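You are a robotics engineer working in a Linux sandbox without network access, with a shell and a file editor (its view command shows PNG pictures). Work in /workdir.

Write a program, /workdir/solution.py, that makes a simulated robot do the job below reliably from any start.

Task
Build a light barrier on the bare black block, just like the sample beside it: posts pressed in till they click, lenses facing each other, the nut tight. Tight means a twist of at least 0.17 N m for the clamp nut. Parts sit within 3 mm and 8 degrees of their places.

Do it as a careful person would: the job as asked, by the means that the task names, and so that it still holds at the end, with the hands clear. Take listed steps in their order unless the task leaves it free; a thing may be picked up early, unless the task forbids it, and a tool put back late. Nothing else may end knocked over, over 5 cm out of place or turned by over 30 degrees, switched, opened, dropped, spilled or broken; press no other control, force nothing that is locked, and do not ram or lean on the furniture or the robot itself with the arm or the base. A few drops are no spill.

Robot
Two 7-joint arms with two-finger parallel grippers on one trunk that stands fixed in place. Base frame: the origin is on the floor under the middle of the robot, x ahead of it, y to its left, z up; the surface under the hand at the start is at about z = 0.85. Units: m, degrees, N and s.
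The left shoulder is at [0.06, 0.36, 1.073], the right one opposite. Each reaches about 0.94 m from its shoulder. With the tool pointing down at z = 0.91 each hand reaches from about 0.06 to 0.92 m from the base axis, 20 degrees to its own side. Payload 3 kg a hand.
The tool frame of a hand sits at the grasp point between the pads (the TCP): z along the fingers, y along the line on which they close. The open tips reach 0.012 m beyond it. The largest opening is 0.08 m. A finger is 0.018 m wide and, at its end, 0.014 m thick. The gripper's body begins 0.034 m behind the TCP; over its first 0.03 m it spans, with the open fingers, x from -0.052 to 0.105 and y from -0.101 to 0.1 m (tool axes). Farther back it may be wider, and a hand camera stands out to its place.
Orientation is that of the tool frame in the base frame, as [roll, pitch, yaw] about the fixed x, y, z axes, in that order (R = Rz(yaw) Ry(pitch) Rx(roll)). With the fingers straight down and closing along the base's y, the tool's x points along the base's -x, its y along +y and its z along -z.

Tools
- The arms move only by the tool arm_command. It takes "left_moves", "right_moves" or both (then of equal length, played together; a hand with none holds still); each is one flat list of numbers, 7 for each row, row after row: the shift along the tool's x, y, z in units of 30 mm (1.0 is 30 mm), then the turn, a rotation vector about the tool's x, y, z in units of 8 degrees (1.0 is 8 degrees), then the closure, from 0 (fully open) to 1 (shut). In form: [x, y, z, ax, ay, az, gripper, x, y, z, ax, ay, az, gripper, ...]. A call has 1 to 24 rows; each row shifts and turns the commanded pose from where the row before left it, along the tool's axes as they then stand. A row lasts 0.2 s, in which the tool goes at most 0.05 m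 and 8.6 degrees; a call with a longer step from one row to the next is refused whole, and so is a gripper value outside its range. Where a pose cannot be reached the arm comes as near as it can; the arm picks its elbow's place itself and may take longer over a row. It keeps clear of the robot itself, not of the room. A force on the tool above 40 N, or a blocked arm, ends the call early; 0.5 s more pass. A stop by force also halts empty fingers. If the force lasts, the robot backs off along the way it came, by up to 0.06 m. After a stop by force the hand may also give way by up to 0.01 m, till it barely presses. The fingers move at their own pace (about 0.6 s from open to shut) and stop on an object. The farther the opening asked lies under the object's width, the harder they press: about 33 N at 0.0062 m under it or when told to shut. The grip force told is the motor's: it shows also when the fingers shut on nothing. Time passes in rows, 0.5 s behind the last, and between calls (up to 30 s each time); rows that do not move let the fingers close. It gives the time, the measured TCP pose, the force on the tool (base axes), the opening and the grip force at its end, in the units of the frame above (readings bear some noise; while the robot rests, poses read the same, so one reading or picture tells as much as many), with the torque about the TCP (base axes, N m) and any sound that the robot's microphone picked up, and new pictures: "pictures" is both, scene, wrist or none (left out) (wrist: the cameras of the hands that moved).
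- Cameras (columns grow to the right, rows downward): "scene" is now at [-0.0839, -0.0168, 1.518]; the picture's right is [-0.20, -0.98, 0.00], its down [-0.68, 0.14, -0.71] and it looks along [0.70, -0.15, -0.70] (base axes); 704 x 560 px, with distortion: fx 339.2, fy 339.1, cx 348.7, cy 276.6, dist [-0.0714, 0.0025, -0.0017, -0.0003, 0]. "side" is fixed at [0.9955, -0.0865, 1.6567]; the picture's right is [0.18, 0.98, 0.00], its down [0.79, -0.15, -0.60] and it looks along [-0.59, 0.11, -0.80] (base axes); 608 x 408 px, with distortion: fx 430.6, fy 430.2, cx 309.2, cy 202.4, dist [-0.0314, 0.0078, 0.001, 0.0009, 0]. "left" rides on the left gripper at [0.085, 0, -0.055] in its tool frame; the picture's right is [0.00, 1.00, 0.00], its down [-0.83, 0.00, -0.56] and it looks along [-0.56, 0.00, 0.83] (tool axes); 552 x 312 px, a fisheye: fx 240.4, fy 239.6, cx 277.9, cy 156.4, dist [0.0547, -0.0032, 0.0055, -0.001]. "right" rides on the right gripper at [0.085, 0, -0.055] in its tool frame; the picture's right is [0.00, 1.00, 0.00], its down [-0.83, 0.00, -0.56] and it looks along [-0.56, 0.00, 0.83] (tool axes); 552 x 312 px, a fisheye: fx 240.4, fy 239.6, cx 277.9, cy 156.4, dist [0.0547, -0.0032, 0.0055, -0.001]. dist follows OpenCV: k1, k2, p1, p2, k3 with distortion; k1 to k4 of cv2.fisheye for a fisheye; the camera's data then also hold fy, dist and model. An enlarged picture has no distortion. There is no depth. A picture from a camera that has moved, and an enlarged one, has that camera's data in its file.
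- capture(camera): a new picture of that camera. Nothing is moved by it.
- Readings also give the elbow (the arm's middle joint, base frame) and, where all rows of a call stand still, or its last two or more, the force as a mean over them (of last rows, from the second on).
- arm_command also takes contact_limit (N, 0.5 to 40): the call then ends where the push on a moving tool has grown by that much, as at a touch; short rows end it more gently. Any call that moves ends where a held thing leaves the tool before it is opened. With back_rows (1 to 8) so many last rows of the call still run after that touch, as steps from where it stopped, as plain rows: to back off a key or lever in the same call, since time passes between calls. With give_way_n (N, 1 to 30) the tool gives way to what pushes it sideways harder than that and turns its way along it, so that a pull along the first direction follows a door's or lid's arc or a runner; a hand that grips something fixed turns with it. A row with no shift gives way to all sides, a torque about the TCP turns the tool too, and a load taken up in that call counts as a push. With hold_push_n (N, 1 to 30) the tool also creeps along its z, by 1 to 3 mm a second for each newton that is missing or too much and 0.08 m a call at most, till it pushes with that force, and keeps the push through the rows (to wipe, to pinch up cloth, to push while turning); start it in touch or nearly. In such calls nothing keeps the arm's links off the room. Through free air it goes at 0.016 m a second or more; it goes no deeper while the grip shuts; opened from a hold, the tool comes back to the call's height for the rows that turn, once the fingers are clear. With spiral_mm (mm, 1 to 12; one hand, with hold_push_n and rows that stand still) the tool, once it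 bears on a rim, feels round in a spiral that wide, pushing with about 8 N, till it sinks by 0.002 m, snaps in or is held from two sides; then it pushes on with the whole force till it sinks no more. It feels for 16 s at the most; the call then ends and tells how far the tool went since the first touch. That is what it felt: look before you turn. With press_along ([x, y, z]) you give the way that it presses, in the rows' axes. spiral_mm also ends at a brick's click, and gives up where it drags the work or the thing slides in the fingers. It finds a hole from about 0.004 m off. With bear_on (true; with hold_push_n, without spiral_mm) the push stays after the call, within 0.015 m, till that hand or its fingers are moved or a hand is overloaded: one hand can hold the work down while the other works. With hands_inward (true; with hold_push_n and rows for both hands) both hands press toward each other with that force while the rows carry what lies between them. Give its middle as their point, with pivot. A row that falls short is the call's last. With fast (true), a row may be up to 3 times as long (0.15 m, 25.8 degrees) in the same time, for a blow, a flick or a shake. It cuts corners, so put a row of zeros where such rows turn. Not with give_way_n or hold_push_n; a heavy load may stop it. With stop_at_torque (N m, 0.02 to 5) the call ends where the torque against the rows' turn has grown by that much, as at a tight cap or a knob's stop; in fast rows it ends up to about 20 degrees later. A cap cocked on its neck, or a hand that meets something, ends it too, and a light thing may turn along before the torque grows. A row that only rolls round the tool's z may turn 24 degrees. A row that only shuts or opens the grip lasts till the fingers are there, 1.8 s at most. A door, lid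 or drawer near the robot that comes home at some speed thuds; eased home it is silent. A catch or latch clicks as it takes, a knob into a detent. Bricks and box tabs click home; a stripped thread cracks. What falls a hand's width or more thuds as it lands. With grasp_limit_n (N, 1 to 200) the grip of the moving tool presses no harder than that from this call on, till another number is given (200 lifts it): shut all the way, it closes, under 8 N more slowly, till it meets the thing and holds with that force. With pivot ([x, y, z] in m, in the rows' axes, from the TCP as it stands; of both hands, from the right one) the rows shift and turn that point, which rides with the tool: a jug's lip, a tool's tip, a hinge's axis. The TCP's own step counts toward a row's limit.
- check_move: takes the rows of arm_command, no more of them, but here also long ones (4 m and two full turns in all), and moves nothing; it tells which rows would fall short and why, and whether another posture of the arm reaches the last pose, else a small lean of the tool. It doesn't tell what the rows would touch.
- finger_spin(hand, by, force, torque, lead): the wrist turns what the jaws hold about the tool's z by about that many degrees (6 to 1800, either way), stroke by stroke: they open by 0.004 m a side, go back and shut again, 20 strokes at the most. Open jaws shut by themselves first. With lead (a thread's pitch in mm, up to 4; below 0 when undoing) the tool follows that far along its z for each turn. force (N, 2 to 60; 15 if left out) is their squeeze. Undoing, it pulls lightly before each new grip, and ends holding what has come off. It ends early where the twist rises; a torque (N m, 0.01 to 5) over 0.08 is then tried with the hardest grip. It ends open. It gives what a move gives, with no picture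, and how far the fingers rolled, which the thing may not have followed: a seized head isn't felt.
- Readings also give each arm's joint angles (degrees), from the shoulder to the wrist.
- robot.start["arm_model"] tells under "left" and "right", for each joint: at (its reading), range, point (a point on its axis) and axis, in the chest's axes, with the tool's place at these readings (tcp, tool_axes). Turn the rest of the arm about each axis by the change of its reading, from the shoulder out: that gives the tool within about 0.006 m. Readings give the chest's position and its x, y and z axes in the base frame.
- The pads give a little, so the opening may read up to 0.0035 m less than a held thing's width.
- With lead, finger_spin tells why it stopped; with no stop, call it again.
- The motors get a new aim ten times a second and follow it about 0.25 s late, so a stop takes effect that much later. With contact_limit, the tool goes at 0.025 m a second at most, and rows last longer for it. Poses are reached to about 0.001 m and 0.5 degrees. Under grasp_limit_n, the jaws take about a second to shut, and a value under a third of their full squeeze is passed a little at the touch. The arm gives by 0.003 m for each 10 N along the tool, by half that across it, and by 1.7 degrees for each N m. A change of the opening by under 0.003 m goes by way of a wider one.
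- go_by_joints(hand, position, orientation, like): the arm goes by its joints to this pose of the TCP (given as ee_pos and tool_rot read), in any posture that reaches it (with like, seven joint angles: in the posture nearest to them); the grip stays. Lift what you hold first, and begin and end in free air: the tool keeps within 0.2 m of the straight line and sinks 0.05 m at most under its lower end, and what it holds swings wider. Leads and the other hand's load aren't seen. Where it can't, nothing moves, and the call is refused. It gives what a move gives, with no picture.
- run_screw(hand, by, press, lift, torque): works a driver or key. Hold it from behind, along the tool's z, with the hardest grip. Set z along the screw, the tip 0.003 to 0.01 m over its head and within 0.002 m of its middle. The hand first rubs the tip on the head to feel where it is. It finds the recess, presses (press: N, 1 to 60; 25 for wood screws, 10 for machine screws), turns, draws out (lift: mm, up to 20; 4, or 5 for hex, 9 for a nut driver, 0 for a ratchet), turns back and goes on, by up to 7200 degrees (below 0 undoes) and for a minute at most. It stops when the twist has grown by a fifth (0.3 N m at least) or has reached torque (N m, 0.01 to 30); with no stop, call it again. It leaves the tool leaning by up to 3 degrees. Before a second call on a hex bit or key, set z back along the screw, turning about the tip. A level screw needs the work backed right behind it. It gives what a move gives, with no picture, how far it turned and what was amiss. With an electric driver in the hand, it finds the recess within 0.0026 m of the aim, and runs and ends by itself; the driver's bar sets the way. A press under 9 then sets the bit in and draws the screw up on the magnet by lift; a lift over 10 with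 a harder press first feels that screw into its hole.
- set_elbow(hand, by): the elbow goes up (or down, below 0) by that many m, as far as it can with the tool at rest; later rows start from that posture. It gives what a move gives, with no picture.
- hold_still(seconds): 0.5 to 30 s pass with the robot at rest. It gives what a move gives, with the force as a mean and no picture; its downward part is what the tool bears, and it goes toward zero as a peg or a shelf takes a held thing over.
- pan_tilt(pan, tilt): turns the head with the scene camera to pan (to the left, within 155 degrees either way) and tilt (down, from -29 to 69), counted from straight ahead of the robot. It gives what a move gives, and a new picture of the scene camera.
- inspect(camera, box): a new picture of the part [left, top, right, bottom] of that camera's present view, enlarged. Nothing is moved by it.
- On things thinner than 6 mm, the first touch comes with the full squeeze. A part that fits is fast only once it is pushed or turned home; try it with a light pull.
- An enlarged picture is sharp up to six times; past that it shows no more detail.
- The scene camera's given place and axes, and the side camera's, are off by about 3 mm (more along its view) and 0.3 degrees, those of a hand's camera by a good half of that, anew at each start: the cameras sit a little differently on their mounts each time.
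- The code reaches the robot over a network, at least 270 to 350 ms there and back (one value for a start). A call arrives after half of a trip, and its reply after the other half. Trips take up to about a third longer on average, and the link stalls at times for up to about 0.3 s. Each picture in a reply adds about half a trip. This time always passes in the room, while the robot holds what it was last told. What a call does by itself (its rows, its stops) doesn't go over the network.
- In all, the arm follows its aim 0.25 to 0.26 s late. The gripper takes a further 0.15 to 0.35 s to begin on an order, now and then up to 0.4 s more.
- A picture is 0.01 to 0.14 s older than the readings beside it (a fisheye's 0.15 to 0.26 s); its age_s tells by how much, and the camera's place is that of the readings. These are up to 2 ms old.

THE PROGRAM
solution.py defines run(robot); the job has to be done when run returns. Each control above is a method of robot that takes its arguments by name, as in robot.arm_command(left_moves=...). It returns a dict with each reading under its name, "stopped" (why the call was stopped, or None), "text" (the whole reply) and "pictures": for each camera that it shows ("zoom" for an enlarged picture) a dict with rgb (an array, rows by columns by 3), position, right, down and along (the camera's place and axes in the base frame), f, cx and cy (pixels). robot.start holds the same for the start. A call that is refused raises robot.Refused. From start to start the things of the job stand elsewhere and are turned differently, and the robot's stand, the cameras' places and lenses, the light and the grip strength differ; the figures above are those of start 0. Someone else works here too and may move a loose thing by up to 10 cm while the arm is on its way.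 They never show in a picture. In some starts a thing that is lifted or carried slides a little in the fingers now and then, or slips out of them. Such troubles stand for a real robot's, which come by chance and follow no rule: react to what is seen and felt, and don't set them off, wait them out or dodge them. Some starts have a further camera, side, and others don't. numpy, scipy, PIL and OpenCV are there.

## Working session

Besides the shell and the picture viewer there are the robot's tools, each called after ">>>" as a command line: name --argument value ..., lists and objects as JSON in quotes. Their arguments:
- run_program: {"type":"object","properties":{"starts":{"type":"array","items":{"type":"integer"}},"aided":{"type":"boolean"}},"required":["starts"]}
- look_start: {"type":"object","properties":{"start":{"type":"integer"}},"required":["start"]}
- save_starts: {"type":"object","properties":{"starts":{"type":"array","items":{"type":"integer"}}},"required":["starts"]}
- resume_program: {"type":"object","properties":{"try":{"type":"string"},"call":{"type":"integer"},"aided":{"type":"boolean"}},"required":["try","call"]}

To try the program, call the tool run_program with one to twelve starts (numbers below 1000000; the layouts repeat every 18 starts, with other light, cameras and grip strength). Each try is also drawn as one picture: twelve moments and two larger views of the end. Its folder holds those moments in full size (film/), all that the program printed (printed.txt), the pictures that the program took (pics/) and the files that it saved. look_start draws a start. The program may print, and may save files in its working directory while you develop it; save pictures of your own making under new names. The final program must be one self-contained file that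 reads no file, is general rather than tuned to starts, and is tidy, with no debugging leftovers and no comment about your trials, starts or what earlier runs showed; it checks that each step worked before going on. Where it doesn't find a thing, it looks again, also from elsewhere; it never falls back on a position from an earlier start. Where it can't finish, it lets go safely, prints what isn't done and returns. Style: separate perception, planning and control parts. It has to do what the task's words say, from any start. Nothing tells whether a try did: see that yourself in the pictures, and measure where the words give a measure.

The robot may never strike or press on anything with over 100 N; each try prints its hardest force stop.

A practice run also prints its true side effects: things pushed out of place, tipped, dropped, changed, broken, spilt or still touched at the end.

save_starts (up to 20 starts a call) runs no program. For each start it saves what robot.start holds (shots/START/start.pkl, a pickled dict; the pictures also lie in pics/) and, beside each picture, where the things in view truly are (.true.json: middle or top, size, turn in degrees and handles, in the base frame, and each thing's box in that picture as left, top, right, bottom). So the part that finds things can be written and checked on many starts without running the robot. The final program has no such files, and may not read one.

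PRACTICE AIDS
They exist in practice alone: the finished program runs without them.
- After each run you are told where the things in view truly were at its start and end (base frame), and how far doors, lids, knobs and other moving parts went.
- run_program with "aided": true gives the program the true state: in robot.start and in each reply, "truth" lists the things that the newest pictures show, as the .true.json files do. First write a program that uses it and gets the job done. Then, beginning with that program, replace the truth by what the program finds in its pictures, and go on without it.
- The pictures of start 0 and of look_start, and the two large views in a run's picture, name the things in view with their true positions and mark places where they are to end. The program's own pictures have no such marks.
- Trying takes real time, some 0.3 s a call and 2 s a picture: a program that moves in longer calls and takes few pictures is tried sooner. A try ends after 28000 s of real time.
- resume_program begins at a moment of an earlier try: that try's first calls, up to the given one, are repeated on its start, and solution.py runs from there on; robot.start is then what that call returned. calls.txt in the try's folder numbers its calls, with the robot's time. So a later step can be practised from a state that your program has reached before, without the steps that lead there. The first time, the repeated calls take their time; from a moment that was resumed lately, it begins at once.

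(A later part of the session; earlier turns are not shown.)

```bash
cd /workdir && sed -n 341,700p src/b_see.py
```

```text
    plane = np.stack([*np.meshgrid(xs, ys, indexing='ij'), np.zeros((len(xs), len(ys)))], -1)
    flattened = []
    for layer, points in groups:
        pixels = picture.project(plane + [0, 0, TABLE + points[:, 2].mean()])
        flattened.append(sample(layer, pixels) * picture.shows(pixels, 0))
    inner = plane[border:-border, border:-border]
    allowed = np.ones(inner.shape[:2], np.float32)
    for other in avoid:
        allowed *= norm(inner[..., :2] - other[:2, 3], axis=-1) > 55
    best = (-1.0, None)
    for yaw in range(0, 360, 5):
        score = allowed.copy()
        for flat, (_, points) in zip(flattened, groups):
            cells = np.round(carry(frame(yaw=yaw), points)[:, :2] / step).astype(int) + border
            score *= sum(flat[i:i + len(inner), j:j + inner.shape[1]] for i, j in cells) / len(cells) + 0.02
        cell = np.unravel_index(score.argmax(), score.shape)
        if score[cell] > best[0]:
            best = (score[cell], frame(*inner[cell][:2], TABLE, yaw))
    return best[1], best[0] ** (1 / len(groups))


def area_scale(picture, area):
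    return picture.scale([*np.mean(area, 1), TABLE])


def top_points(part, seat):
    x, y, z = part.corners.max(0)
    return carry(seat, grid(np.linspace(-0.6 * x, 0.6 * x, 4), (-y / 2, y / 2), [z]))


def search_block(picture, area, mounted=(), avoid=()):
    """Looks for a black block with white rims that bears the `mounted` (part, seat) pairs."""
    scale = area_scale(picture, area)
    light = picture.tone('light')
    ground = cv2.morphologyEx(light, cv2.MORPH_OPEN, disc(6 * scale))
    ridges = cv2.dilate(np.clip((light - ground) / 0.25, 0, 1), disc(3 * scale))
    black = np.clip((0.62 - cv2.blur(light, disc(3 * scale).shape)) / 0.15, 0, 1)
    bare = np.concatenate([grid(np.linspace(-59, 59, 9), [0, 37], [28]), grid([-59, 59], [-34, -18, 18], [28]),
                           grid([] if mounted else [-20, 0, 20], [20], [28]).reshape(-1, 3),
                           grid([] if mounted else [-30, -10], [-18], [28]).reshape(-1, 3)])
    groups = [(black, bare)] * 2
    for x, y, z, length, width in RIMS[1:] if mounted else RIMS:
        groups.append((ridges, along_polygon(rectangle(x, y, z, length - 2, width - 2), 5.5)[0]))
    for part, seat in mounted:
        if part is not POST:
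            colour = picture.mask('red') | picture.mask('blue') if part in HEADS else picture.mask(part.colour)
            groups.append((cv2.dilate(colour, disc(3 * scale)), top_points(part, seat)))
    return search_pattern(picture, groups, area, avoid)


def locate_block(picture, area, mounted, avoid):
    """Searches for the block and fits it. Its sockets alone look the same from the other side."""
    rough, _ = search_block(picture, area, mounted, avoid)
    turned = rough @ frame(y=2 * SOCKETS[0][1], yaw=180)
    return max((fit_block([picture], pose) for pose in (rough, turned)), key=lambda fit: fit.matched)


def search_sample(picture, area):
    return search_block(picture, area, CLAMP + tuple(zip(HEADS, HEAD_SEATS)))


def read_heads(picture, sample_pose):
    """Which head the sample bears on each post, or None if that does not show."""
    heads = []
    for seat in HEAD_SEATS:
        shares = {head: picture.mean(picture.mask(head.colour), top_points(head, sample_pose @ seat)) or 0
                  for head in HEADS}
        heads += [head for head, share in shares.items() if share > 0.4]
    return heads if len(heads) == len(set(heads)) == 2 else None


def read_sample(picture, rough):
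    """The sample's exact pose and its (part, seat) pairs in the order of building, or None."""
    heads = read_heads(picture, rough)
    if heads is None:
        return None
    fits = [fit_part([picture], head, rough @ seat, spans=(5, 2.5, 1.2, 0.7)) for head, seat in zip(heads, HEAD_SEATS)]
    first, second = (fit.pose[:2, 3] for fit in fits)
    yaw = np.degrees(np.arctan2(*(second - first)[::-1]))
    pose = frame(*(first + second) / 2, TABLE, yaw) @ frame(y=-SOCKETS[0][1])
    amplifier = fit_part([picture], AMPLIFIER, pose @ AMPLIFIER_SEAT, (1, 1, 0.01, 1, 0.01, 0.01)).pose
    facing = turn_by_marks([picture], AMPLIFIER, [amplifier, amplifier @ frame(yaw=180)])
    if facing is None or min(fit.share for fit in fits) < 0.4 or abs(norm(second - first) - 80) > 3:
        return None
    seat = AMPLIFIER_SEAT if facing is amplifier else AMPLIFIER_SEAT @ frame(yaw=180)
    return pose, [(AMPLIFIER, seat), *CLAMP[1:], *zip((POST, POST), POST_SEATS), *zip(heads, HEAD_SEATS)]


def search_holder(picture, area, avoid=()):
    """Looks for a slate-grey plate of the holder's size."""
    tint = cv2.blur(picture.tone('blue'), disc(3 * area_scale(picture, area)).shape)
    slate = np.clip((tint - 0.01) / 0.05, 0, 1) * (picture.hsv[..., 1] < 0.27) * (picture.tone('light') < 0.95)
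    other = 1 - np.clip((tint - 0.01) / 0.05, 0, 1)
    groups = [(slate, grid([-41, -3, 3, 41], [-9, 0, 9], [8]))]
    for side in (-1, 1):
        groups += [(slate, grid(np.linspace(-42, 42, 9), [19 * side], [8])),
                   (other, grid(np.linspace(-40, 40, 9), [27 * side], [8])),
                   (other, grid([50 * side], np.linspace(-18, 18, 5), [8]))]
    return search_pattern(picture, groups, area, avoid)


def table_spots(picture, mask, step):
    """The points of a grid on the table that a mask covers in the picture."""
    spots = grid(*(np.arange(low - 100, high + 100, step) for low, high in WORK_AREA), [TABLE])
    pixels = picture.project(spots)
    return spots[(sample(mask, pixels) > 0.5) & picture.shows(pixels)]


def find_bare_table(picture, movable):
    """Points with only perforated table round them, once the `movable` bodies are gone."""
    scale = area_scale(picture, WORK_AREA)
    light = picture.tone('light')
    web = cv2.morphologyEx(light, cv2.MORPH_CLOSE, disc(9 * scale))
    perforated = cv2.blur(web - light, disc(16 * scale).shape) > 0.04 * web
    bare = np.float32(perforated & (web > 0.55) & (picture.mask('yellow') == 0) | picture.cover(movable, 12 * scale))
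    spots = table_spots(picture, bare, 12)
    surroundings = np.concatenate([ring(0, 0, 0, radius) for radius in (8, 17, 26, 35)])
    return spots[sample(bare, picture.project(spots[:, None] + surroundings)).mean(1) > 0.97]


def find_controller(picture):
    """Points that fill the controller, which stands behind its steel-blue panel."""
    scale = area_scale(picture, WORK_AREA)
    hue, saturation, value = picture.hsv.transpose(2, 0, 1)
    panel = np.uint8((np.abs(hue - 205) < 25) & (saturation > 0.22) & (value > 0.2))
    panel = cv2.morphologyEx(cv2.morphologyEx(panel, cv2.MORPH_OPEN, disc(2)), cv2.MORPH_CLOSE, disc(24 * scale))
    contour = max(cv2.findContours(panel, cv2.RETR_EXTERNAL, cv2.CHAIN_APPROX_SIMPLE)[0], key=cv2.contourArea,
                  default=np.zeros((1, 1, 2), np.int32))
    covered = np.zeros_like(panel)
    if cv2.contourArea(contour) > (50 * scale) ** 2:
        cv2.fillConvexPoly(covered, cv2.convexHull(contour), 1)
    return np.concatenate([table_spots(picture, covered, 12) + [0, 0, height] for height in range(10, 135, 15)])


def find_cables(picture, known):
    """Points on the yellow cables. The `known` bodies are none."""
    free = 1 - picture.cover(known, 6 * area_scale(picture, WORK_AREA))
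    return table_spots(picture, picture.mask('yellow') * free, 4) + [0, 0, 6]


# ---- Finding the coloured parts, however they lie ------------------------------------------

COMPASS = ring(0, 0, 0, 1, 24)[:, :2]
RANDOM = np.random.default_rng(0)


def match_blob(picture, part, extents):
    """The upright pose on the table whose outline reaches as far each way as a blob, and the misfit."""
    height = TABLE + part.centre[2]
    place = picture.on_level(2 * COMPASS.T @ extents / len(COMPASS), height)
    best = (None, np.inf)
    for yaw in np.arange(0, part.period, 3.0):
        gaps = extents - (picture.project(carry(frame(*place[:2], TABLE, yaw), part.corners)) @ COMPASS.T).max(0)
        shift = 2 * COMPASS.T @ gaps / len(COMPASS)
        misfit = np.sqrt(np.mean((gaps - COMPASS @ shift) ** 2)) / picture.scale(place)
        if misfit < best[1]:
            best = (frame(*picture.on_level(picture.project(place) + shift, height)[:2], TABLE, yaw), misfit)
    return best


@dataclass
class Sighting:
    picture: Picture
    extents: np.ndarray     # how far the part's blob reaches each way of the compass
    pose: np.ndarray        # where the part would stand if it stood upright on the table


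def find_part(picture, part, near, reach, taken, ruled_out):
    """A sighting of a part within `reach` of the point `near`, or None.

    It does not lie within the convex bodies in `taken`, nor by the points in `ruled_out`.
    """
    scale = picture.scale(near)
    mask = cv2.morphologyEx(picture.mask(part.colour), cv2.MORPH_CLOSE, disc(1.5 * scale))
    mask *= 1 - picture.cover(taken, 1 + 1.5 * scale)
    if part in (AMPLIFIER, NUT):    # the cables are yellow too, but thin
        mask = cv2.morphologyEx(mask, cv2.MORPH_OPEN, disc(7 * scale))
    longest, thinnest = 2 * norm(part.corners - part.centre, axis=1).max(), np.ptp(part.corners, axis=0).min()
    best = (None, 5.0)
    for contour in cv2.findContours(mask, cv2.RETR_EXTERNAL, cv2.CHAIN_APPROX_NONE)[0]:
        blob = contour[:, 0]
        if len(blob) < 30 * scale or not picture.shows(blob, 0).all():
            continue
        extents = (blob @ COMPASS.T).max(0) + 0.3
        pose, misfit = match_blob(picture, part, extents)
        widths = (extents + np.roll(extents, len(COMPASS) // 2)) / picture.scale(part.middle(pose))
        distance = norm(pose[:2, 3] - near[:2])
        if (0.6 * longest < widths.max() < 1.35 * longest and widths.min() > 0.7 * thinnest and distance < reach
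                and norm(ruled_out[:, :2] - pose[:2, 3], axis=1).min(initial=99) > 35
                and misfit + distance / 250 < best[1]):
            best = (Sighting(picture, extents, pose), misfit + distance / 250)
    return best[0]


def climb(score, poses, shift, turn, hops=(), brood=40):
    """Tries random small moves, and the given hops, on each pose and keeps the best.

    Returns the poses and their scores, the best first.
    """
    sizes = RANDOM.uniform(0.1, 1, (len(poses) * brood, 1))
    shifts, turns = sizes * RANDOM.normal(size=(2, len(sizes), 3))
    moves = frames(shifts * shift, Rotation.from_rotvec(turns * turn, degrees=True)).reshape(-1, brood, 4, 4)
    moves[:, :len(hops) + 1] = [np.eye(4), *hops]
    trials = poses[:, None] @ moves
    scores = score(trials.reshape(-1, 4, 4)).reshape(-1, brood)
    order = np.argsort(-scores.max(1))
    return trials[order, scores.argmax(1)[order]], scores.max(1)[order]


def pixels_for(picture, poses, points):
    """The pixels of a thing's points, for each of many poses of it."""
    seen = (inv(picture.camera) @ poses).astype(np.float32)
    return picture.pixels(np.float32(points) @ seen[:, :3, :3].transpose(0, 2, 1) + seen[:, None, :3, 3])


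def triangulate(sightings, part):
    """The point where the lines of sight to a part's blobs meet."""
    system, wanted = 1e-3 * np.eye(3), 1e-3 * part.middle(sightings[-1].pose)
    for sighting in sightings:
        ray = part.middle(sighting.pose) - sighting.picture.eye
        across = np.eye(3) - np.outer(ray, ray) / (ray @ ray)
        system, wanted = system + across, wanted + across @ sighting.picture.eye
    return np.linalg.solve(system, wanted)


def locate_part(sightings, part):
    """Fits a part, but for the symmetry of its outline, to two or more sightings."""
    pictures = [sighting.picture for sighting in sightings]
    middle = triangulate(sightings, part)

    def score(poses):
        total = 0
        for sighting in sightings:
            extents = (pixels_for(sighting.picture, poses, part.corners - part.centre) @ COMPASS.T).max(1)
            gaps = (sighting.extents - extents) / sighting.picture.scale(middle)
            total = total - (np.log1p(gaps ** 2) * np.where(gaps > 0, 1, 0.5)).mean(1)
        return total

    flat = [frame(*middle, yaw) @ face for face in FACES[:5] for yaw in range(0, 180, 6)]
    poses = np.concatenate([flat, frames(np.tile(middle, (1500, 1)), Rotation.from_quat(RANDOM.normal(size=(1500, 4))))])
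    poses = poses[np.argsort(-score(poses))]
    for count, shift, turn in ((30, 1.5, 8),) * 3 + ((10, 0.5, 3),) * 4:
        poses, _ = climb(score, poses[:count], shift, turn)
    fits = [fit_part(pictures, part, pose @ frame(*-part.centre), ANY_WAY) for pose in poses[:3]]
    return max(fits, key=lambda fit: fit.share)


def mark_evidence(picture, part, pose, radius):
    """1 where a round mark shows at this pose, -1 where the face is bare there, 0 where it is out of sight."""
    sight = carry(inv(pose), picture.eye)
    spot = np.concatenate([ring(0, 0, 0, share * radius, 12) for share in (0.3, 0.6)])
    inside, outside = (picture.project(carry(pose, points)) for points in (spot, ring(0, 0, 0, radius + 1.5)))
    coloured = picture.mask(part.colour)
    face = outside[sample(coloured, outside) > 0.9]
    if len(face) < 5 or sample(picture.hidden, inside).any():
        return 0.0
    light = picture.tone('light')
    odd = (sample(coloured, inside) < 0.5) | (np.abs(sample(light, inside) / np.median(sample(light, face)) - 1) > 0.17)
    return float(np.clip((odd.mean() - 0.45) / 0.3, -1, 1) * np.clip((sight[2] / norm(sight) - 0.15) / 0.15, 0, 1))


def support_evidence(part, pose):
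    """Speaks for a pose that rests on the table or at the level of the block, and against one under the table."""
    height = carry(pose, part.hull)[:, 2].min() - TABLE
    return -2 if height < -2.5 else int(min(abs(height), abs(height - BLOCK[1, 2])) < 2)


def turn_by_marks(pictures, part, poses):
    """Of several poses with the same outline, the one that the part's marks show, or None."""
    evidence = [support_evidence(part, pose) + sum(mark_evidence(picture, part, pose @ mark, radius)
                                                   for picture in pictures for mark, radius in part.marks)
                for pose in poses]
    second, best = np.argsort(evidence)[-2:]
    return poses[best] if evidence[best] - evidence[second] > 0.9 else None


def orient_part(pictures, part, pose):
    """The whole pose of a part whose outline has been fitted, or None. The strap has no upper side."""
    pose = turn_by_marks(pictures, part, [twin for twin in part.look_alikes(pose) if part is not STRAP or twin[2, 2] >= 0])
    return None if pose is None else part.settled(pose)


# ---- Finding a clear post by its faint edges ------------------------------------------------

POST_SHOWS = 110            # the least score of a post that is really there
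POST_EDGES = np.concatenate([edges_of(column(0, 0, 26, 11.6, 15.6, -26)), edges_of(column(0, 0, 35, 7.6, 7.6, 26))])
POST_HOPS = [frame(yaw=90), frame(roll=180), frame(yaw=90, roll=180), *(frame(z=z) for z in (-18, -9, 9, 18)),
             frame(x=12), frame(x=-12), frame(y=16), frame(y=-16)]


def faint_lines(picture):
    """At each pixel, the strength of a faint line and twice the angle of its normal, as a vector."""
    light = cv2.GaussianBlur(picture.rgb.mean(2), (0, 0), 1.2)
    xx, yy, xy = (cv2.Sobel(light, cv2.CV_32F, *order, scale=0.25) for order in ((2, 0), (0, 2), (1, 1)))
    coloured = np.uint8((picture.hsv[..., 1] > 0.35) & (picture.hsv[..., 2] > 0.3))
    plain = (cv2.morphologyEx(picture.tone('light'), cv2.MORPH_GRADIENT, disc(9)) < 0.33) & (cv2.dilate(coloured, disc(5)) == 0)
    lines = cv2.GaussianBlur(np.dstack([xx - yy, 2 * xy]) * ((xx + yy) * plain)[..., None], (0, 0), 1.5)
    strength = norm(lines, axis=2) + 1e-12
    noise = 15 * np.median(np.abs(xx + yy)[plain]) ** 2 + 1e-9
    weight = np.log1p(np.minimum(strength / noise, 40)) / strength * plain * (picture.hidden == 0)
    return np.float32(lines * weight[..., None])


def edge_score(pictures, lines, near, blur, edges, spacing):
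    """A function that tells for many poses how well the edges of a post would lie on faint lines."""
    layers = []
    for picture, layer in zip(pictures, lines):
        scale = picture.scale(near)
        layer = (cv2.GaussianBlur(layer, (0, 0), max(blur * scale, 0.5))
                 - cv2.GaussianBlur(layer, (0, 0), (3 * blur + 4) * scale))
        layer[[0, -1]] = layer[:, [0, -1]] = 0
        layers.append((layer[..., 0] + 1j * layer[..., 1]) / scale)
    counts = np.maximum(np.round(norm(edges[:, 1] - edges[:, 0], axis=1) / spacing).astype(int), 1)
    owner = np.repeat(np.arange(len(edges)), counts)
    shares = np.concatenate([(np.arange(count) + 0.5) / count for count in counts])

    def score(poses):
        total = 0
        for picture, layer in zip(pictures, layers):
            ends = (pixels_for(picture, poses, edges.reshape(-1, 3)) @ [1, 1j]).reshape(len(poses), -1, 2)
            runs = ends[..., 1] - ends[..., 0]
            pixels = ends[:, owner, 0] + runs[:, owner] * shares + (0.5 + 0.5j)
            found = layer[np.clip(pixels.imag, 0, len(layer) - 1).astype(int),
                          np.clip(pixels.real, 0, layer.shape[1] - 1).astype(int)]
            total = total - (found * (np.conj(runs ** 2) / (abs(runs) + 1e-6) / counts)[:, owner]).real.sum(1)
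        return total / len(pictures) * (poses[:, 2, 3] - 26 * np.abs(poses[:, 2, 2]) > TABLE - 3)
    return score


def locate_post(pictures, near, reach, count=40000):
    """The pose of a post that lies, leans or stands within `reach` of a point, and how clearly it shows."""
    lines = [faint_lines(picture) for picture in pictures]
    kinds = RANDOM.integers(0, 5, count)    # twice on the table; lying higher up; standing; leaning
    tilts = np.select([kinds < 3, kinds == 3], [90, 0], RANDOM.uniform(25, 90, count))
    levels = RANDOM.choice([0, 8, 28, 28, 37], count) * np.select([kinds < 2, kinds < 4], [0, 1], RANDOM.random(count))
    heights = TABLE + levels + 26 * np.cos(np.radians(tilts)) + 7 * np.sin(np.radians(tilts))
    angles = np.column_stack([RANDOM.choice([0, 90], count), tilts, RANDOM.uniform(0, 360, count)])
    poses = frames(np.column_stack([near[:2] + RANDOM.uniform(-reach, reach, (count, 2)), heights]),
                   Rotation.from_euler('zyz', angles, degrees=True))
    long_edges = POST_EDGES[norm(POST_EDGES[:, 1] - POST_EDGES[:, 0], axis=1) > 30]
    poses = poses[np.argsort(-edge_score(pictures, lines, near, 4, long_edges, 10)(poses))]
    for blur, kept, rounds in ((3, 300, 2), (1.5, 150, 5), (0.7, 50, 8), (0.25, 12, 15)):
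        score = edge_score(pictures, lines, near, blur, POST_EDGES, max(3 * blur, 2))
        for _ in range(rounds):
            poses, scores = climb(score, poses[:kept], blur * np.array([1.5, 1.5, 3]), blur * np.array([3, 3, 10]), POST_HOPS)
    return poses[0] @ frame(*-POST.centre), scores[0]
```

```bash
cd /workdir && cat src/c_plan.py
```

```text
# ======================================================================================
# Planning
# ======================================================================================

SHOULDERS = {'left': np.array([60, 360, 1073.0]), 'right': np.array([60, -360, 1073.0])}
MIRROR = {'left': 1, 'right': -1}
FINGERS_DOWN = frame(pitch=180)
CAMERA_MOUNT = frame(85, 0, -55, yaw=90, roll=-34.235)
WIND_LIMIT = 147            # how far the last joint may turn from the middle of its range
STRETCH_LIMIT = 710         # how far the wrist may be from the shoulder
TILT_LIMIT = 72             # how far the fingers may point away from straight down
OPEN = 80.0
FINGER_ROOM = 12            # how much wider than a part the fingers open
NOWHERE = np.zeros((0, 3))


# ---- The arms and the hands ----------------------------------------------------------------

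def tool_pose(x, y, z, heading, lean=0.0):
    """Fingers down and leaning towards `heading`, which is also the way the hand's camera looks."""
    return frame(x, y, z, heading, -lean) @ FINGERS_DOWN


def parking_pose(side):
    return tool_pose(360, 430 * MIRROR[side], TABLE + 300, 0)


def backed_off(tool, distance):
    """The pose from which the pads come down to this one without moving sideways."""
    up = np.array([0, 0, 1]) - tool[2, 1] * tool[:3, 1]
    return frame(*distance * up / norm(up)) @ tool


def heading_of(tool):
    return np.degrees(np.arctan2(-tool[0, 1], tool[1, 1]))


def bearing(side, point):
    return np.degrees(np.arctan2(*(point[:2] - SHOULDERS[side][:2])[::-1]))


def wind_of(side, tool):
    """About how far the last joint stands from the middle of its range."""
    return wrap(MIRROR[side] * (heading_of(tool) - bearing(side, tool[:3, 3])) + 45)


def heading_at(side, point, wind):
    return bearing(side, point) + MIRROR[side] * (wind - 45)


def wrist_of(side, tool):
    """How far the wrist is from the shoulder, and how far the last joint is from the middle of its range."""
    axis = tool[:3, 2]
    reach = tool[:3, 3] - 207 * axis - SHOULDERS[side]
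    outward = reach - (reach @ axis) * axis
    outward /= norm(outward)
    roll = np.degrees(np.arctan2(-outward @ tool[:3, 1], -outward @ tool[:3, 0]))
    return norm(reach - 88 * outward), max(abs(wrap(MIRROR[side] * roll + 45)), abs(wind_of(side, tool)))


def strain(side, tool):
    """How awkward a pose is for an arm: 0 where it is easy, infinite where it is out of reach."""
    stretch, wind = wrist_of(side, tool)
    tilt = 180 - tilt_of(tool)
    if not 235 < stretch < STRETCH_LIMIT or wind > WIND_LIMIT or tilt > TILT_LIMIT:
        return np.inf
    return max(stretch - 680, 270 - stretch, 0) / 25 + max(wind - 125, 0) / 20 + tilt / 45 + max(tilt - 45, 0) / 8


def hand_boxes(opening):
    """The room that a hand takes up, as (low, high) corners in the tool's frame: fingers, then body."""
    pad = opening / 2
    fingers = [((-9, pad, -10), (9, pad + 14, 12)), ((-11, pad, -34), (11, pad + 26, -10))]
    fingers += [((x0, -y1, z0), (x1, -y0, z1)) for (x0, y0, z0), (x1, y1, z1) in fingers]
    body = [((-22, -103, -60), (22, 103, -36)), ((-30, -103, -105), (30, 103, -60)), ((-53, -21, -105), (0, 21, -38)),
            ((65, -16, -80), (106, 16, -34)), ((0, -7, -105), (80, 7, -60)), ((-65, -65, -200), (65, 65, -105))]
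    return np.array(fingers + body, float)


def headroom(pose, boxes):
    """How high above the table the lowest corner of these boxes is."""
    return pose[2, 3] + np.minimum(boxes[:, 0] * pose[2, :3], boxes[:, 1] * pose[2, :3]).sum(1).min() - TABLE


def gaps(points, pose, boxes):
    """The least distance, up to 30, from the points to each of the boxes given in the frame `pose`."""
    points = points[points[:, 2] > TABLE + headroom(pose, boxes) - 30]
    local = (points - pose[:3, 3]) @ pose[:3, :3]
    local = local[((local > boxes[:, 0].min(0) - 30) & (local < boxes[:, 1].max(0) + 30)).all(1)][:, None]
    outside = np.maximum(np.maximum(boxes[:, 0] - local, local - boxes[:, 1]), 0)
    return np.sqrt(np.einsum('pbk,pbk->pb', outside, outside).min(0, initial=900.0))


def awkwardness(side, tool, width, obstacles, margin):
    """How awkward it is to come down to this pose round a part; infinite if it cannot be done.

    The fingers would like to keep `margin` away from the obstacles.
    """
    boxes = hand_boxes(width + FINGER_ROOM)
    tips, body = headroom(tool, boxes[:4]), headroom(tool, boxes[4:])
    if tips < 0.9 or body < 3.5:
        return np.inf
    cost = max(strain(side, tool), strain(side, raised(tool, max(TABLE + 125 - tool[2, 3], 0))))
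    for height in (0, 15, 30, 50) if tool[2, 2] > -0.999 else (0,):
        if cost == np.inf:
            break
        room = gaps(obstacles, backed_off(tool, height), boxes)
        if room[:4].min() < 1.2 or room[4:].min() < 3.5:
            return np.inf
        if height == 0:
            cost += (max(3 - tips, 0) / 4 + max(10 - min(body, *room[4:]), 0) / 3
                     + max(margin - room[:4].min(), 0) ** 2 / 5)
    return cost


# ---- The things on the table ---------------------------------------------------------------

def surface(box, spacing=5.0):
    """Points on the faces of a box."""
    points = grid(*(np.linspace(low, high, int((high - low) / spacing) + 2) for low, high in zip(*box)))
    return points[(np.isclose(points, box[0]) | np.isclose(points, box[1])).any(1)]


BLOCK_POINTS = np.concatenate([surface(BLOCK, 7), *map(surface, BLOCK_FITTINGS)])
HOLDER_POINTS = np.concatenate([surface(HOLDER), *map(surface, HOLDER_FITTINGS)])
PART_POINTS = {part: surface(part.box) for part in (*COLOURED_PARTS, POST)}


@dataclass
class World:
    """What is known of the things on the table."""
    block: np.ndarray = None
    sample: np.ndarray = None
    holder: np.ndarray = None
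    design: list = field(default_factory=lambda: [*CLAMP, *zip(HEADS, HEAD_SEATS)])    # the sample's parts and seats
    mounted: list = field(default_factory=list)                 # those of them that are on the block
    loose: dict = field(default_factory=dict)                   # part: its pose; a post only if out of the holder
    stocked: list = field(default_factory=lambda: list(HOLDER_SEATS))
    clutter: np.ndarray = field(default_factory=NOWHERE.copy)   # points on other things
    bare_table: np.ndarray = field(default_factory=NOWHERE.copy)
    mishaps: list = field(default_factory=list)                 # poses of the tool at which a grasp failed

    def placed(self, but=None):
        """Every part that is not in a hand, with its pose, but for the one at the pose `but`."""
        parts = list(self.loose.items())
        for base, seats in ((self.block, self.mounted), (self.sample, self.design),
                            (self.holder, [(POST, seat) for seat in self.stocked])):
            parts += [(part, base @ seat) for part, seat in seats if base is not None]
        return [(part, pose) for part, pose in parts if but is None or apart(pose, but) > 2]

    def bases(self):
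        """The pose, the body, the fittings and the points of the block, the sample and the holder."""
        shapes = [(BLOCK, BLOCK_FITTINGS, BLOCK_POINTS)] * 2 + [(HOLDER, HOLDER_FITTINGS, HOLDER_POINTS)]
        return [(pose, *shape) for pose, shape in zip((self.block, self.sample, self.holder), shapes)
                if pose is not None]

    def obstacles(self, but=None):
        return np.concatenate([self.clutter, *(carry(pose, points) for pose, *_, points in self.bases()),
                               *(carry(pose, PART_POINTS[part]) for part, pose in self.placed(but))])

    def opaque_parts(self, but=None):
        return [carry(pose, part.hull) for part, pose in self.placed(but) if part is not POST]

    def rivals(self, part):
        """The corners of the other parts that have about the colour of this loose one."""
        return [carry(pose, other.hull) for other, pose in self.placed(self.loose.get(part))
                if other is part or {other, part} == {AMPLIFIER, NUT}]

    def take(self, part, pose):
        """Notes that the part at this pose is now in a hand."""
        if self.loose.pop(part, None) is None:
            self.stocked = [seat for seat in self.stocked if apart(self.holder @ seat, pose) > 10]

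    def shift_rough_places(self, shift):
        """Corrects what has only been seen from afar."""
        self.sample, self.holder = frame(*shift) @ self.sample, frame(*shift) @ self.holder
        self.loose = {part: frame(*shift) @ pose for part, pose in self.loose.items()}
        self.clutter, self.bare_table = self.clutter + shift, self.bare_table + shift


# ---- Routes and views ----------------------------------------------------------------------

def between(side, start, end, step=40.0, turn=8.0):
    """Poses on the straight way from `start` to `end`, turning the way that the wrist allows."""
    winds = wind_of(side, start), wind_of(side, end)
    leans = [Rotation.from_matrix((frame(yaw=-heading_of(pose)) @ pose)[:3, :3]) for pose in (start, end)]
    change = (leans[1] * leans[0].inv()).as_rotvec()
    swing = MIRROR[side] * (winds[1] - winds[0]) + bearing(side, end[:3, 3]) - bearing(side, start[:3, 3])
    if apart(start, end) < 60 and twist(start, end) < 20:
        swing = wrap(swing)
    count = int(max(apart(start, end) / step, (abs(swing) + np.degrees(norm(change))) / turn)) + 1
    poses = []
    for share in np.arange(1, count + 1) / count:
        pose = frame(*(start[:3, 3] + share * (end[:3, 3] - start[:3, 3])), heading_of(start) + share * swing)
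        pose[:3, :3] = pose[:3, :3] @ (Rotation.from_rotvec(share * change) * leans[0]).as_matrix()
        poses.append(pose)
    return poses


def through(side, corners, step, turn):
    """Poses on the way through the corners. Each corner comes twice, so that the arm does not cut it."""
    poses = [corners[0]]
    for corner in corners[1:]:
        if apart(poses[-1], corner) > 0.5 or twist(poses[-1], corner) > 0.5:
            poses += between(side, poses[-1], corner, step, turn) + [corner]
    return poses


def plan_route(side, start, goal, obstacles, opening, load=None):
    """Waypoints up, across and down, as low as is clear of things.

    `load` is the part in the hand and its pose in the tool's frame.
    """
    boxes = hand_boxes(opening)

    def clear(tool):
        shapes = [(tool, boxes)] + ([(tool @ load[1], load[0].box[None])] if load else [])
        return all(headroom(*shape) > 20 and gaps(obstacles, *shape).min() > 11 for shape in shapes)

    def overstretch(corners):
        return max(wrist_of(side, pose)[0] for pose in through(side, corners, 20, 8)) - STRETCH_LIMIT - 3

    inward = SHOULDERS[side][:2] - (start[:2, 3] + goal[:2, 3]) / 2
    for height in min(start[2, 3], goal[2, 3]) + np.arange(0, 260, 8):
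        first, last = (raised(pose, max(height - pose[2, 3], 0)) for pose in (start, goal))
        if clear(first) and clear(last):
            bends = [frame(*bend * inward / norm(inward)) for bend in (0, 30, 60, 100, 150)]
            ways = [[first, bend @ first, bend @ last, last] for bend in bends]
            corners = next((way for way in ways if overstretch(way) < 0), ways[-1])
            if all(map(clear, through(side, corners, 12, 7))):
                return [start, *corners, goal]
    raise Trouble(f'there is no clear way for the {side} hand')


def plan_look(side, point, heading, height, obstacles):
    """A pose, turned as nearly to `heading` as may be, from which a hand sees the point."""
    boxes = hand_boxes(OPEN)
    toward = SHOULDERS[side][:2] - point[:2]
    others = obstacles[norm(obstacles - point, axis=1) > 30] - point
    options = itertools.product(range(-180, 180, 15), (0, 25, 50, 75, 100, 130, -30, -60))
    for turn, back in sorted(options, key=lambda option: abs(option[0]) + abs(option[1])):
        tool = tool_pose(*(point[:2] + back * toward / norm(toward)), point[2] + height, heading + turn)
        while gaps(obstacles, tool, boxes).min() < 12:
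            tool = raised(tool, 8)
        camera = tool @ CAMERA_MOUNT
        right, down, ahead = carry(inv(camera), point)
        sight = (camera[:3, 3] - point) / norm(camera[:3, 3] - point)
        depth = others @ sight
        blocked = (depth > 0) & (norm(others - depth[:, None] * sight, axis=1) < 12)
        if (abs(right) < 0.5 * ahead and -0.3 < down / ahead < 0.33 and not blocked.any()
                and max(strain(side, tool), strain(side, raised(tool, 30))) < np.inf):
            return tool
    raise NoView(f'the {side} hand cannot get a view')


def fresh_heading(side, tool, point, pictures):
    """A heading, not far for the wrist, from which to see a point otherwise than in these pictures."""
    used = [np.degrees(np.arctan2(*(point - picture.eye)[1::-1])) for picture in pictures]

    def merit(wind):
        novelty = min([abs(wrap(heading_at(side, point, wind) - heading)) for heading in used] + [110])
        return novelty - abs(wind - wind_of(side, tool)) / 10 - abs(wind) / 8

    return heading_at(side, point, max(range(-130, 131, 10), key=merit))


def quarters(area):
    """Four overlapping pieces of an area."""
    halves = [((low, low + 0.6 * (high - low)), (high - 0.6 * (high - low), high)) for low, high in area]
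    return list(itertools.product(*halves))


# ---- Grasps and transfers ------------------------------------------------------------------

LEANS = (0, 8, -8, 15, -15, 22, -22, 29, -29, 35, -35, 43, -43)
DEPTHS = (8, 6, 4.5, 3, 1, -2)      # how far the fingertips reach below a part's core
SHIFTS = (0, 4, -4, 8, -8, 15, -15, 22, -22)
SKEWS = (0, 20, -20, 35, -35)


@dataclass
class Grasp:
    in_part: np.ndarray     # the tool's pose in the part's frame
    lean: float
    width: float
    cost: float
    square: bool            # the pads lie flat on the part's body, so that it can be placed exactly
    skew: bool              # they meet its edges, which only serves to fetch it out of a corner


@functools.lru_cache(None)
def grasps_of(part, face):
    """The ways to hold a part that lies on this face, the plainest first."""
    is_round = part is NUT and face in (0, 5)
    grasps = []
    for turn, skew in itertools.product(range(0, 360, 30 if is_round else 90), SKEWS[:1 if is_round else None]):
        laid = frame(yaw=turn) @ FACES[face] @ frame(*-np.array(part.core))
        body, hull = carry(laid, part.corners), carry(laid, part.hull)
        length, width, _ = np.ptp(hull, axis=0)
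        cos, sin = np.cos(np.radians(skew)), abs(np.sin(np.radians(skew)))
        across = min(width * cos + length * sin, (width + 18 * sin) / cos)
        square = not skew and width < np.ptp(body[:, 1]) + 0.5
        flank = body[body[:, 1] > body[:, 1].max() - 1, 2].max()    # how high its side reaches above the core
        room = max(np.ptp(body[:, 0]) / 2 - 4.5, 4) if square else 0 if skew else 4
        depths = [depth for depth in DEPTHS if depth + flank >= 4.5 and hull[:, 2].min() < -depth - 1]
        for shift, depth, lean in itertools.product([at for at in SHIFTS if abs(at) <= room], depths, LEANS):
            height = 12 * np.cos(np.radians(lean)) + 9 * abs(np.sin(np.radians(lean))) - depth
            tool = tool_pose(shift, hull[:, 1].max() - width / 2, height, skew, lean)
            cost = (across / 15 + 12 / (depth + flank) + abs(shift) / 6 + (abs(lean) + 5 * bool(lean)) / 12
                    + 4 * (not square) + abs(skew) / 10)
            if carry(inv(tool), hull)[:, 2].min() > -33 and across + 6 < OPEN:
                grasps.append(Grasp(inv(laid) @ tool, lean, across, cost, square, bool(skew)))
    return sorted(grasps, key=lambda grasp: grasp.cost)


def seating_grasps(part, face):
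    """Those ways to hold a part on this face in which it could be stood upright."""
    grasps = [grasp for lying_on in {0, face} for grasp in grasps_of(part, lying_on)
              if grasp.square and tilt_of(grasp.in_part) > 180 - TILT_LIMIT
              and tilt_of(FACES[face] @ grasp.in_part) > 180 - TILT_LIMIT]
    return sorted(grasps, key=lambda grasp: grasp.cost)


@dataclass
class Transfer:
    side: str
    grasp: Grasp
    source: np.ndarray
    target: np.ndarray
    cost: float
    final: bool = False     # the target is the part's seat


def cheapest(transfers):
    return min(filter(None, transfers), key=lambda transfer: transfer.cost, default=None)


def alike(part, pose):
    """The poses that put a part in the same place."""
    turns = {NUT: range(0, 360, 45), POST: (0, 180)}.get(part, (0,))
    return [pose @ frame(yaw=turn) for turn in turns]


def sits_in(part, pose, seat, play):
    """Whether a part stands in its seat, or at most `play` above it."""
    x, y, z = (pose - seat)[:3, 3]
    askew = tilt_of(pose) if part is NUT else twist(pose, nearest(pose, alike(part, seat)))
    return np.hypot(x, y) < 2.5 and -2 < z < play and askew < 4 + play


def free_spots(world, obstacles, near, count):
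    """Bare places on the table, some way apart and well away from tall things, the nearest first."""
    room = np.where(obstacles[:, 2] > TABLE + 70, 100, 42)
    chosen = []
    for spot in world.bare_table[np.argsort(norm(world.bare_table - near, axis=1))]:
        if (len(chosen) < count and all(norm(spot - other) > 35 for other in chosen)
                and np.all(norm(obstacles[:, :2] - spot[:2], axis=1) > room)):
            chosen.append(spot)
    return chosen


def tumbles(part, grasp):
    """Yields (turn, landing, cost): ways to let a part go so far tipped that it falls on to its next face."""
    for lean in (22, 29, 35, -43, -49, -55):
        swing = lean - grasp.lean
        turn = tool_pose(0, 0, 0, 0, lean) @ inv(grasp.in_part)
        turn[:3, 3] = 0
        points = carry(turn, part.hull - part.centre)
        if np.sign(swing) * points[points[:, 2].argmin(), 0] > 1.5:
            yield turn, frame(pitch=swing - 90 * np.sign(swing)) @ turn, (90 - abs(swing)) / 15


class Move:
    """Works out how to take a part from where it lies towards its seat."""

    def __init__(self, part, source, seat, world, side_costs):
        self.part, self.source, self.seat, self.world, self.side_costs = part, source, seat, world, side_costs
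        self.face = face_of(source)
        self.obstacles = world.obstacles(but=source)

    def holds(self, pose, grasps, margin):
        """Yields (side, grasp, cost) for each way to have the fingers round the part at `pose`."""
        for grasp, (side, side_cost) in itertools.product(grasps, self.side_costs.items()):
            tool = pose @ grasp.in_part
            cost = side_cost + grasp.cost + awkwardness(side, tool, grasp.width, self.obstacles, margin)
            if cost < np.inf:
                failures = sum(apart(tool, other) < 15 and twist(tool, other) < 25 for other in self.world.mishaps)
                yield side, grasp, cost + 3 * failures

    def best_transfer(self, source, holds, targets, margin):
        """The easiest way to take the part from `source` to one of `targets` with one of the holds, or None."""
        best = Transfer(None, None, source, None, np.inf)
        for side, grasp, cost in holds:
            if grasp.cost >= best.cost:
                break
            for target in targets if cost < best.cost else ():
                place = target @ grasp.in_part
                total = (cost + awkwardness(side, place, grasp.width, self.obstacles, margin)
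                         + abs(wind_of(side, place) - wind_of(side, source @ grasp.in_part)) / 400)
                if total < best.cost:
                    best = Transfer(side, grasp, source, target, total)
        return best if best.side else None

    def direct(self):
        """A transfer straight to the seat, or None."""
        picks = self.holds(self.source, seating_grasps(self.part, self.face), 6)
        transfer = self.best_transfer(self.source, picks, alike(self.part, self.seat), 2.4)
        return transfer and replace(transfer, final=True)

    def detour(self):
        """A transfer to a bare place from where the way is easier, or None. Its cost covers all the way."""
        picks = sorted(self.holds(self.source, grasps_of(self.part, self.face), 6), key=lambda hold: hold[2])
        spots = free_spots(self.world, self.obstacles, (self.source[:3, 3] + self.seat[:3, 3]) / 2, 16)
        return cheapest([self.relay(sorted(picks[:12], key=lambda hold: hold[1].cost), spots),
                         self.tumble(picks, spots) if self.face else None])

    def relay(self, picks, spots):
        """Lays the part down on the same face, if possible so that it can go on to its seat from there."""
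        seats = alike(self.part, self.seat)[:2]
        placings = [(seat, list(itertools.islice(self.holds(seat, seating_grasps(self.part, self.face), 2.4), 10)))
                    for seat in seats]
        options = []
        for spot, yaw in itertools.product(spots, range(0, 360, 30)):
            first = self.best_transfer(self.source, picks, [self.part.laid(FACES[self.face], spot, yaw)], 6)
            if first and first.cost + 4 < min([option.cost for option in options], default=np.inf):
                second = cheapest(self.best_transfer(seat, holds, [first.target], 6) for seat, holds in placings)
                options.append(replace(first, cost=first.cost + (second.cost if second else 60) + len(options) / 100))
        return cheapest(options)

    def tumble(self, picks, spots):
        """Tips the part on to a face that is nearer to upright."""
        ways = []
        for side, grasp, cost in picks:
            for turn, landing, extra in () if grasp.skew else tumbles(self.part, grasp):
                tool = self.part.laid(turn) @ grasp.in_part
                drop = max(4.5 - headroom(tool, hand_boxes(0)[4:]), 1.5 - headroom(tool, hand_boxes(0)[:4]), 0)
                if tilt_of(landing) < tilt_of(FACES[self.face]) - 45 and drop < 13:
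                    ways.append((cost + extra + drop / 4 + 4 + tilt_of(landing) / 9, side, grasp, turn, drop))
        return cheapest(
            self.best_transfer(self.source, [(side, grasp, cost)], [
                raised(self.part.laid(turn, spot, yaw), drop) for spot in spots for yaw in range(0, 360, 30)], 12)
            for cost, side, grasp, turn, drop in sorted(ways, key=lambda way: way[0])[:8])


def plan_step(part, sources, seat, world, side_costs):
    """The next transfer that brings a part from one of the sources towards its seat."""
    moves = [Move(part, source, seat, world, side_costs) for source in sources]
    best = cheapest(move.direct() for move in moves)
    if best is None or best.cost > 11 and part is not POST:
        detour = cheapest(move.detour() for move in moves)
        best = detour if best is None or detour and detour.cost + 2 < best.cost else best
    if best is None:
        raise Trouble(f'there is no way to take hold of the {part.name}')
    return best


def plan_put_down(side, tool, load, width, world):
    """A pose on the bare table at which to be rid of the part in a hand, or None."""
    part, held = load
    obstacles = world.obstacles()
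    spots = free_spots(world, obstacles, tool[:3, 3], 12)
    for drop, face in itertools.product((0, 6, 12, 24), FACES):
        targets = [raised(part.laid(face, spot, yaw), drop) for spot in spots for yaw in range(0, 360, 30)]
        costs = [awkwardness(side, target @ inv(held), width, obstacles, 12) + apart(target, tool) / 100
                 + abs(wind_of(side, target @ inv(held)) - wind_of(side, tool)) / 200 for target in targets]
        if min(costs, default=np.inf) < np.inf:
            return targets[int(np.argmin(costs))]
    return None


def plan_nut_grip(stroke, world, side_costs):
    """The side and the pose with which to begin a clockwise stroke on the nut."""
    nut = world.block @ NUT_SEAT
    obstacles, place = world.obstacles(but=nut), carry(nut, (0, 0, NUT_GRIP))
    options = []
    for side, wind in itertools.product(side_costs, range(-140, 141, 10)):
        start = tool_pose(*place, heading_at(side, place, wind))
        costs = [awkwardness(side, start @ frame(yaw=angle), NUT_WIDTH - 2, obstacles, 6)
                 for angle in np.linspace(0, stroke, stroke // 10 + 1)]
        options.append((max(costs) + side_costs[side], side, start))
    cost, side, start = min(options, key=lambda option: option[0])
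    if cost == np.inf:
        raise Trouble('there is no room to turn the nut')
    return side, start
```

```bash
cd /workdir && cat src/d_control.py
```

```text
# ======================================================================================
# Control
# ======================================================================================

class Hand:
    """One arm with its gripper and its camera."""

    def __init__(self, robot, side):
        self.robot, self.side = robot, side
        self.camera = Camera(robot, side)
        self.snapped = False        # whether a snap has been heard
        self.read(robot.start)
        self.aim = self.pose        # the commanded pose, from which the rows count
        self.opening = OPEN         # the commanded opening
        self.load = None            # the part in the fingers and its pose in the tool's frame
        self.lost = None            # a part that has slipped out and the pose from which it fell
        self.camera.shift = (self.pose @ CAMERA_MOUNT - Camera.given_pose(self.camera.full_view))[:3, 3]

    def read(self, reply):
        self.pose = frame(*1000 * np.array(reply[f'{self.side}_ee_pos']), *reply[f'{self.side}_tool_rot'][::-1])
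        self.width = 1000 * reply[f'{self.side}_grip_width']
        self.torque = reply[f'{self.side}_wrist_torque'][2]
        self.snapped |= any(sound in str(reply.get('heard')) for sound in ('snap', 'click'))

    def rows(self, poses):
        """The argument of a call that takes the tool through these poses."""
        rows = []
        for before, pose in zip([self.aim, *poses], poses):
            step = inv(before) @ pose
            turn = Rotation.from_matrix(step[:3, :3]).as_rotvec(degrees=True)
            rows += [*step[:3, 3] / 30, *turn / 8, 1 - self.opening / OPEN]
        return {f'{self.side}_moves': [round(float(value), 5) for value in rows]}

    def can_reach(self, corners):
        """Whether the arm can go through these poses, as the robot judges it."""
        poses = [self.aim]
        for corner in corners:
            poses += between(self.side, poses[-1], corner, 120, 35)
        return 'fall short' not in self.robot.check_move(**self.rows(poses[1:25]))['text']

    def follow(self, poses, **options):
        """Plays a row for each pose. Returns whether they all ran without a stop."""
        for first in range(0, len(poses), 24):
            start, stretch = self.pose, poses[first:first + 24]
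            reply = self.robot.arm_command(**self.rows(stretch), **options)
            self.read(reply)
            halted = reply['stopped'] or apart(stretch[-1], self.pose) > 8 or twist(stretch[-1], self.pose) > 4
            self.aim = self.pose if halted or 'hold_push_n' in options else stretch[-1]
            fell_here = 'left the tool' in (reply['stopped'] or '')
            if self.load and (fell_here or self.width < 4):
                part, held = self.load
                self.load, self.lost = None, (part, (self.pose if fell_here else start) @ held)
                raise Trouble(f'the {part.name} slipped out of the fingers')
            if halted:
                return False
        return True

    def travel(self, goal, obstacles):
        """Goes to a pose over and clear of the obstacles."""
        if apart(self.aim, goal) < 1 and twist(self.aim, goal) < 1:
            return
        corners = plan_route(self.side, self.aim, goal, obstacles, max(self.width, self.opening), self.load)
        if not self.follow(through(self.side, corners, 25 if self.load else 40, 8)[1:-1]):
            raise Trouble(f'the {self.side} hand did not get to where it should')

    def feel_to(self, goal):
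        """Goes straight to a pose, feeling its way. Returns whether it got there without a touch."""
        return self.follow(between(self.side, self.aim, goal, 5), contact_limit=8)

    def rise(self, height):
        self.follow(between(self.side, self.aim, raised(self.aim, height), 15))

    def settle(self, goal, tolerance):
        """Works off the error that friction leaves in the joints."""
        for _ in range(5):
            miss = goal[:3, 3] - self.pose[:3, 3]
            askew = twist(goal, self.pose) > 0.6
            if norm(miss * [1, 1, 0.5]) < tolerance and not askew:
                return
            aim = frame(*miss) @ self.aim
            if askew:
                aim[:3, :3] = goal[:3, :3] @ self.pose[:3, :3].T @ aim[:3, :3]
            self.follow(between(self.side, self.aim, aim, 5))

    def shut(self, force=200):
        self.opening = 0
        self.follow([self.aim], grasp_limit_n=force)

    def release(self, room=FINGER_ROOM):
        self.opening, self.load = min(self.width + room, OPEN), None
        self.follow([self.aim])

    def withdraw(self):
        """Draws the open fingers off a part."""
        self.follow(between(self.side, self.aim, backed_off(self.aim, 35), 15))

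    def press(self, force, spiral=None):
        """Presses straight down, on request feeling round for a hole."""
        options = {'spiral_mm': spiral} if spiral else {}
        self.follow([self.aim] * 5, hold_push_n=force, press_along=[float(-up) for up in self.aim[2, :3]], **options)

    def roll(self, angle, step, **options):
        """Turns clockwise about the fingers. Returns whether the whole turn ran without a stop."""
        angles = np.linspace(0, angle, int(np.ceil(abs(angle) / step)) + 1)[1:]
        return self.follow([self.aim @ frame(yaw=angle) for angle in angles], **options)

    def steady_torque(self, readings=3):
        """The torque about the vertical, as a mean of readings at rest."""
        torques = [self.torque]
        while len(torques) < readings:
            self.follow([self.aim])
            torques.append(self.torque)
        return np.mean(torques)

    def look(self, point, radius):
        return self.camera.close_up(carry(inv(self.pose @ CAMERA_MOUNT), point), radius)

    def bodies(self):
        """The corners of what hides things from the hand's camera: the fingers and their load."""
        bodies = [carry(self.pose, corners_of(box)) for box in hand_boxes(self.width)[:4]]
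        if self.load and self.load[0] is not POST:
            bodies.append(carry(self.pose @ self.load[1], corners_of(self.load[0].box)))
        return bodies
```

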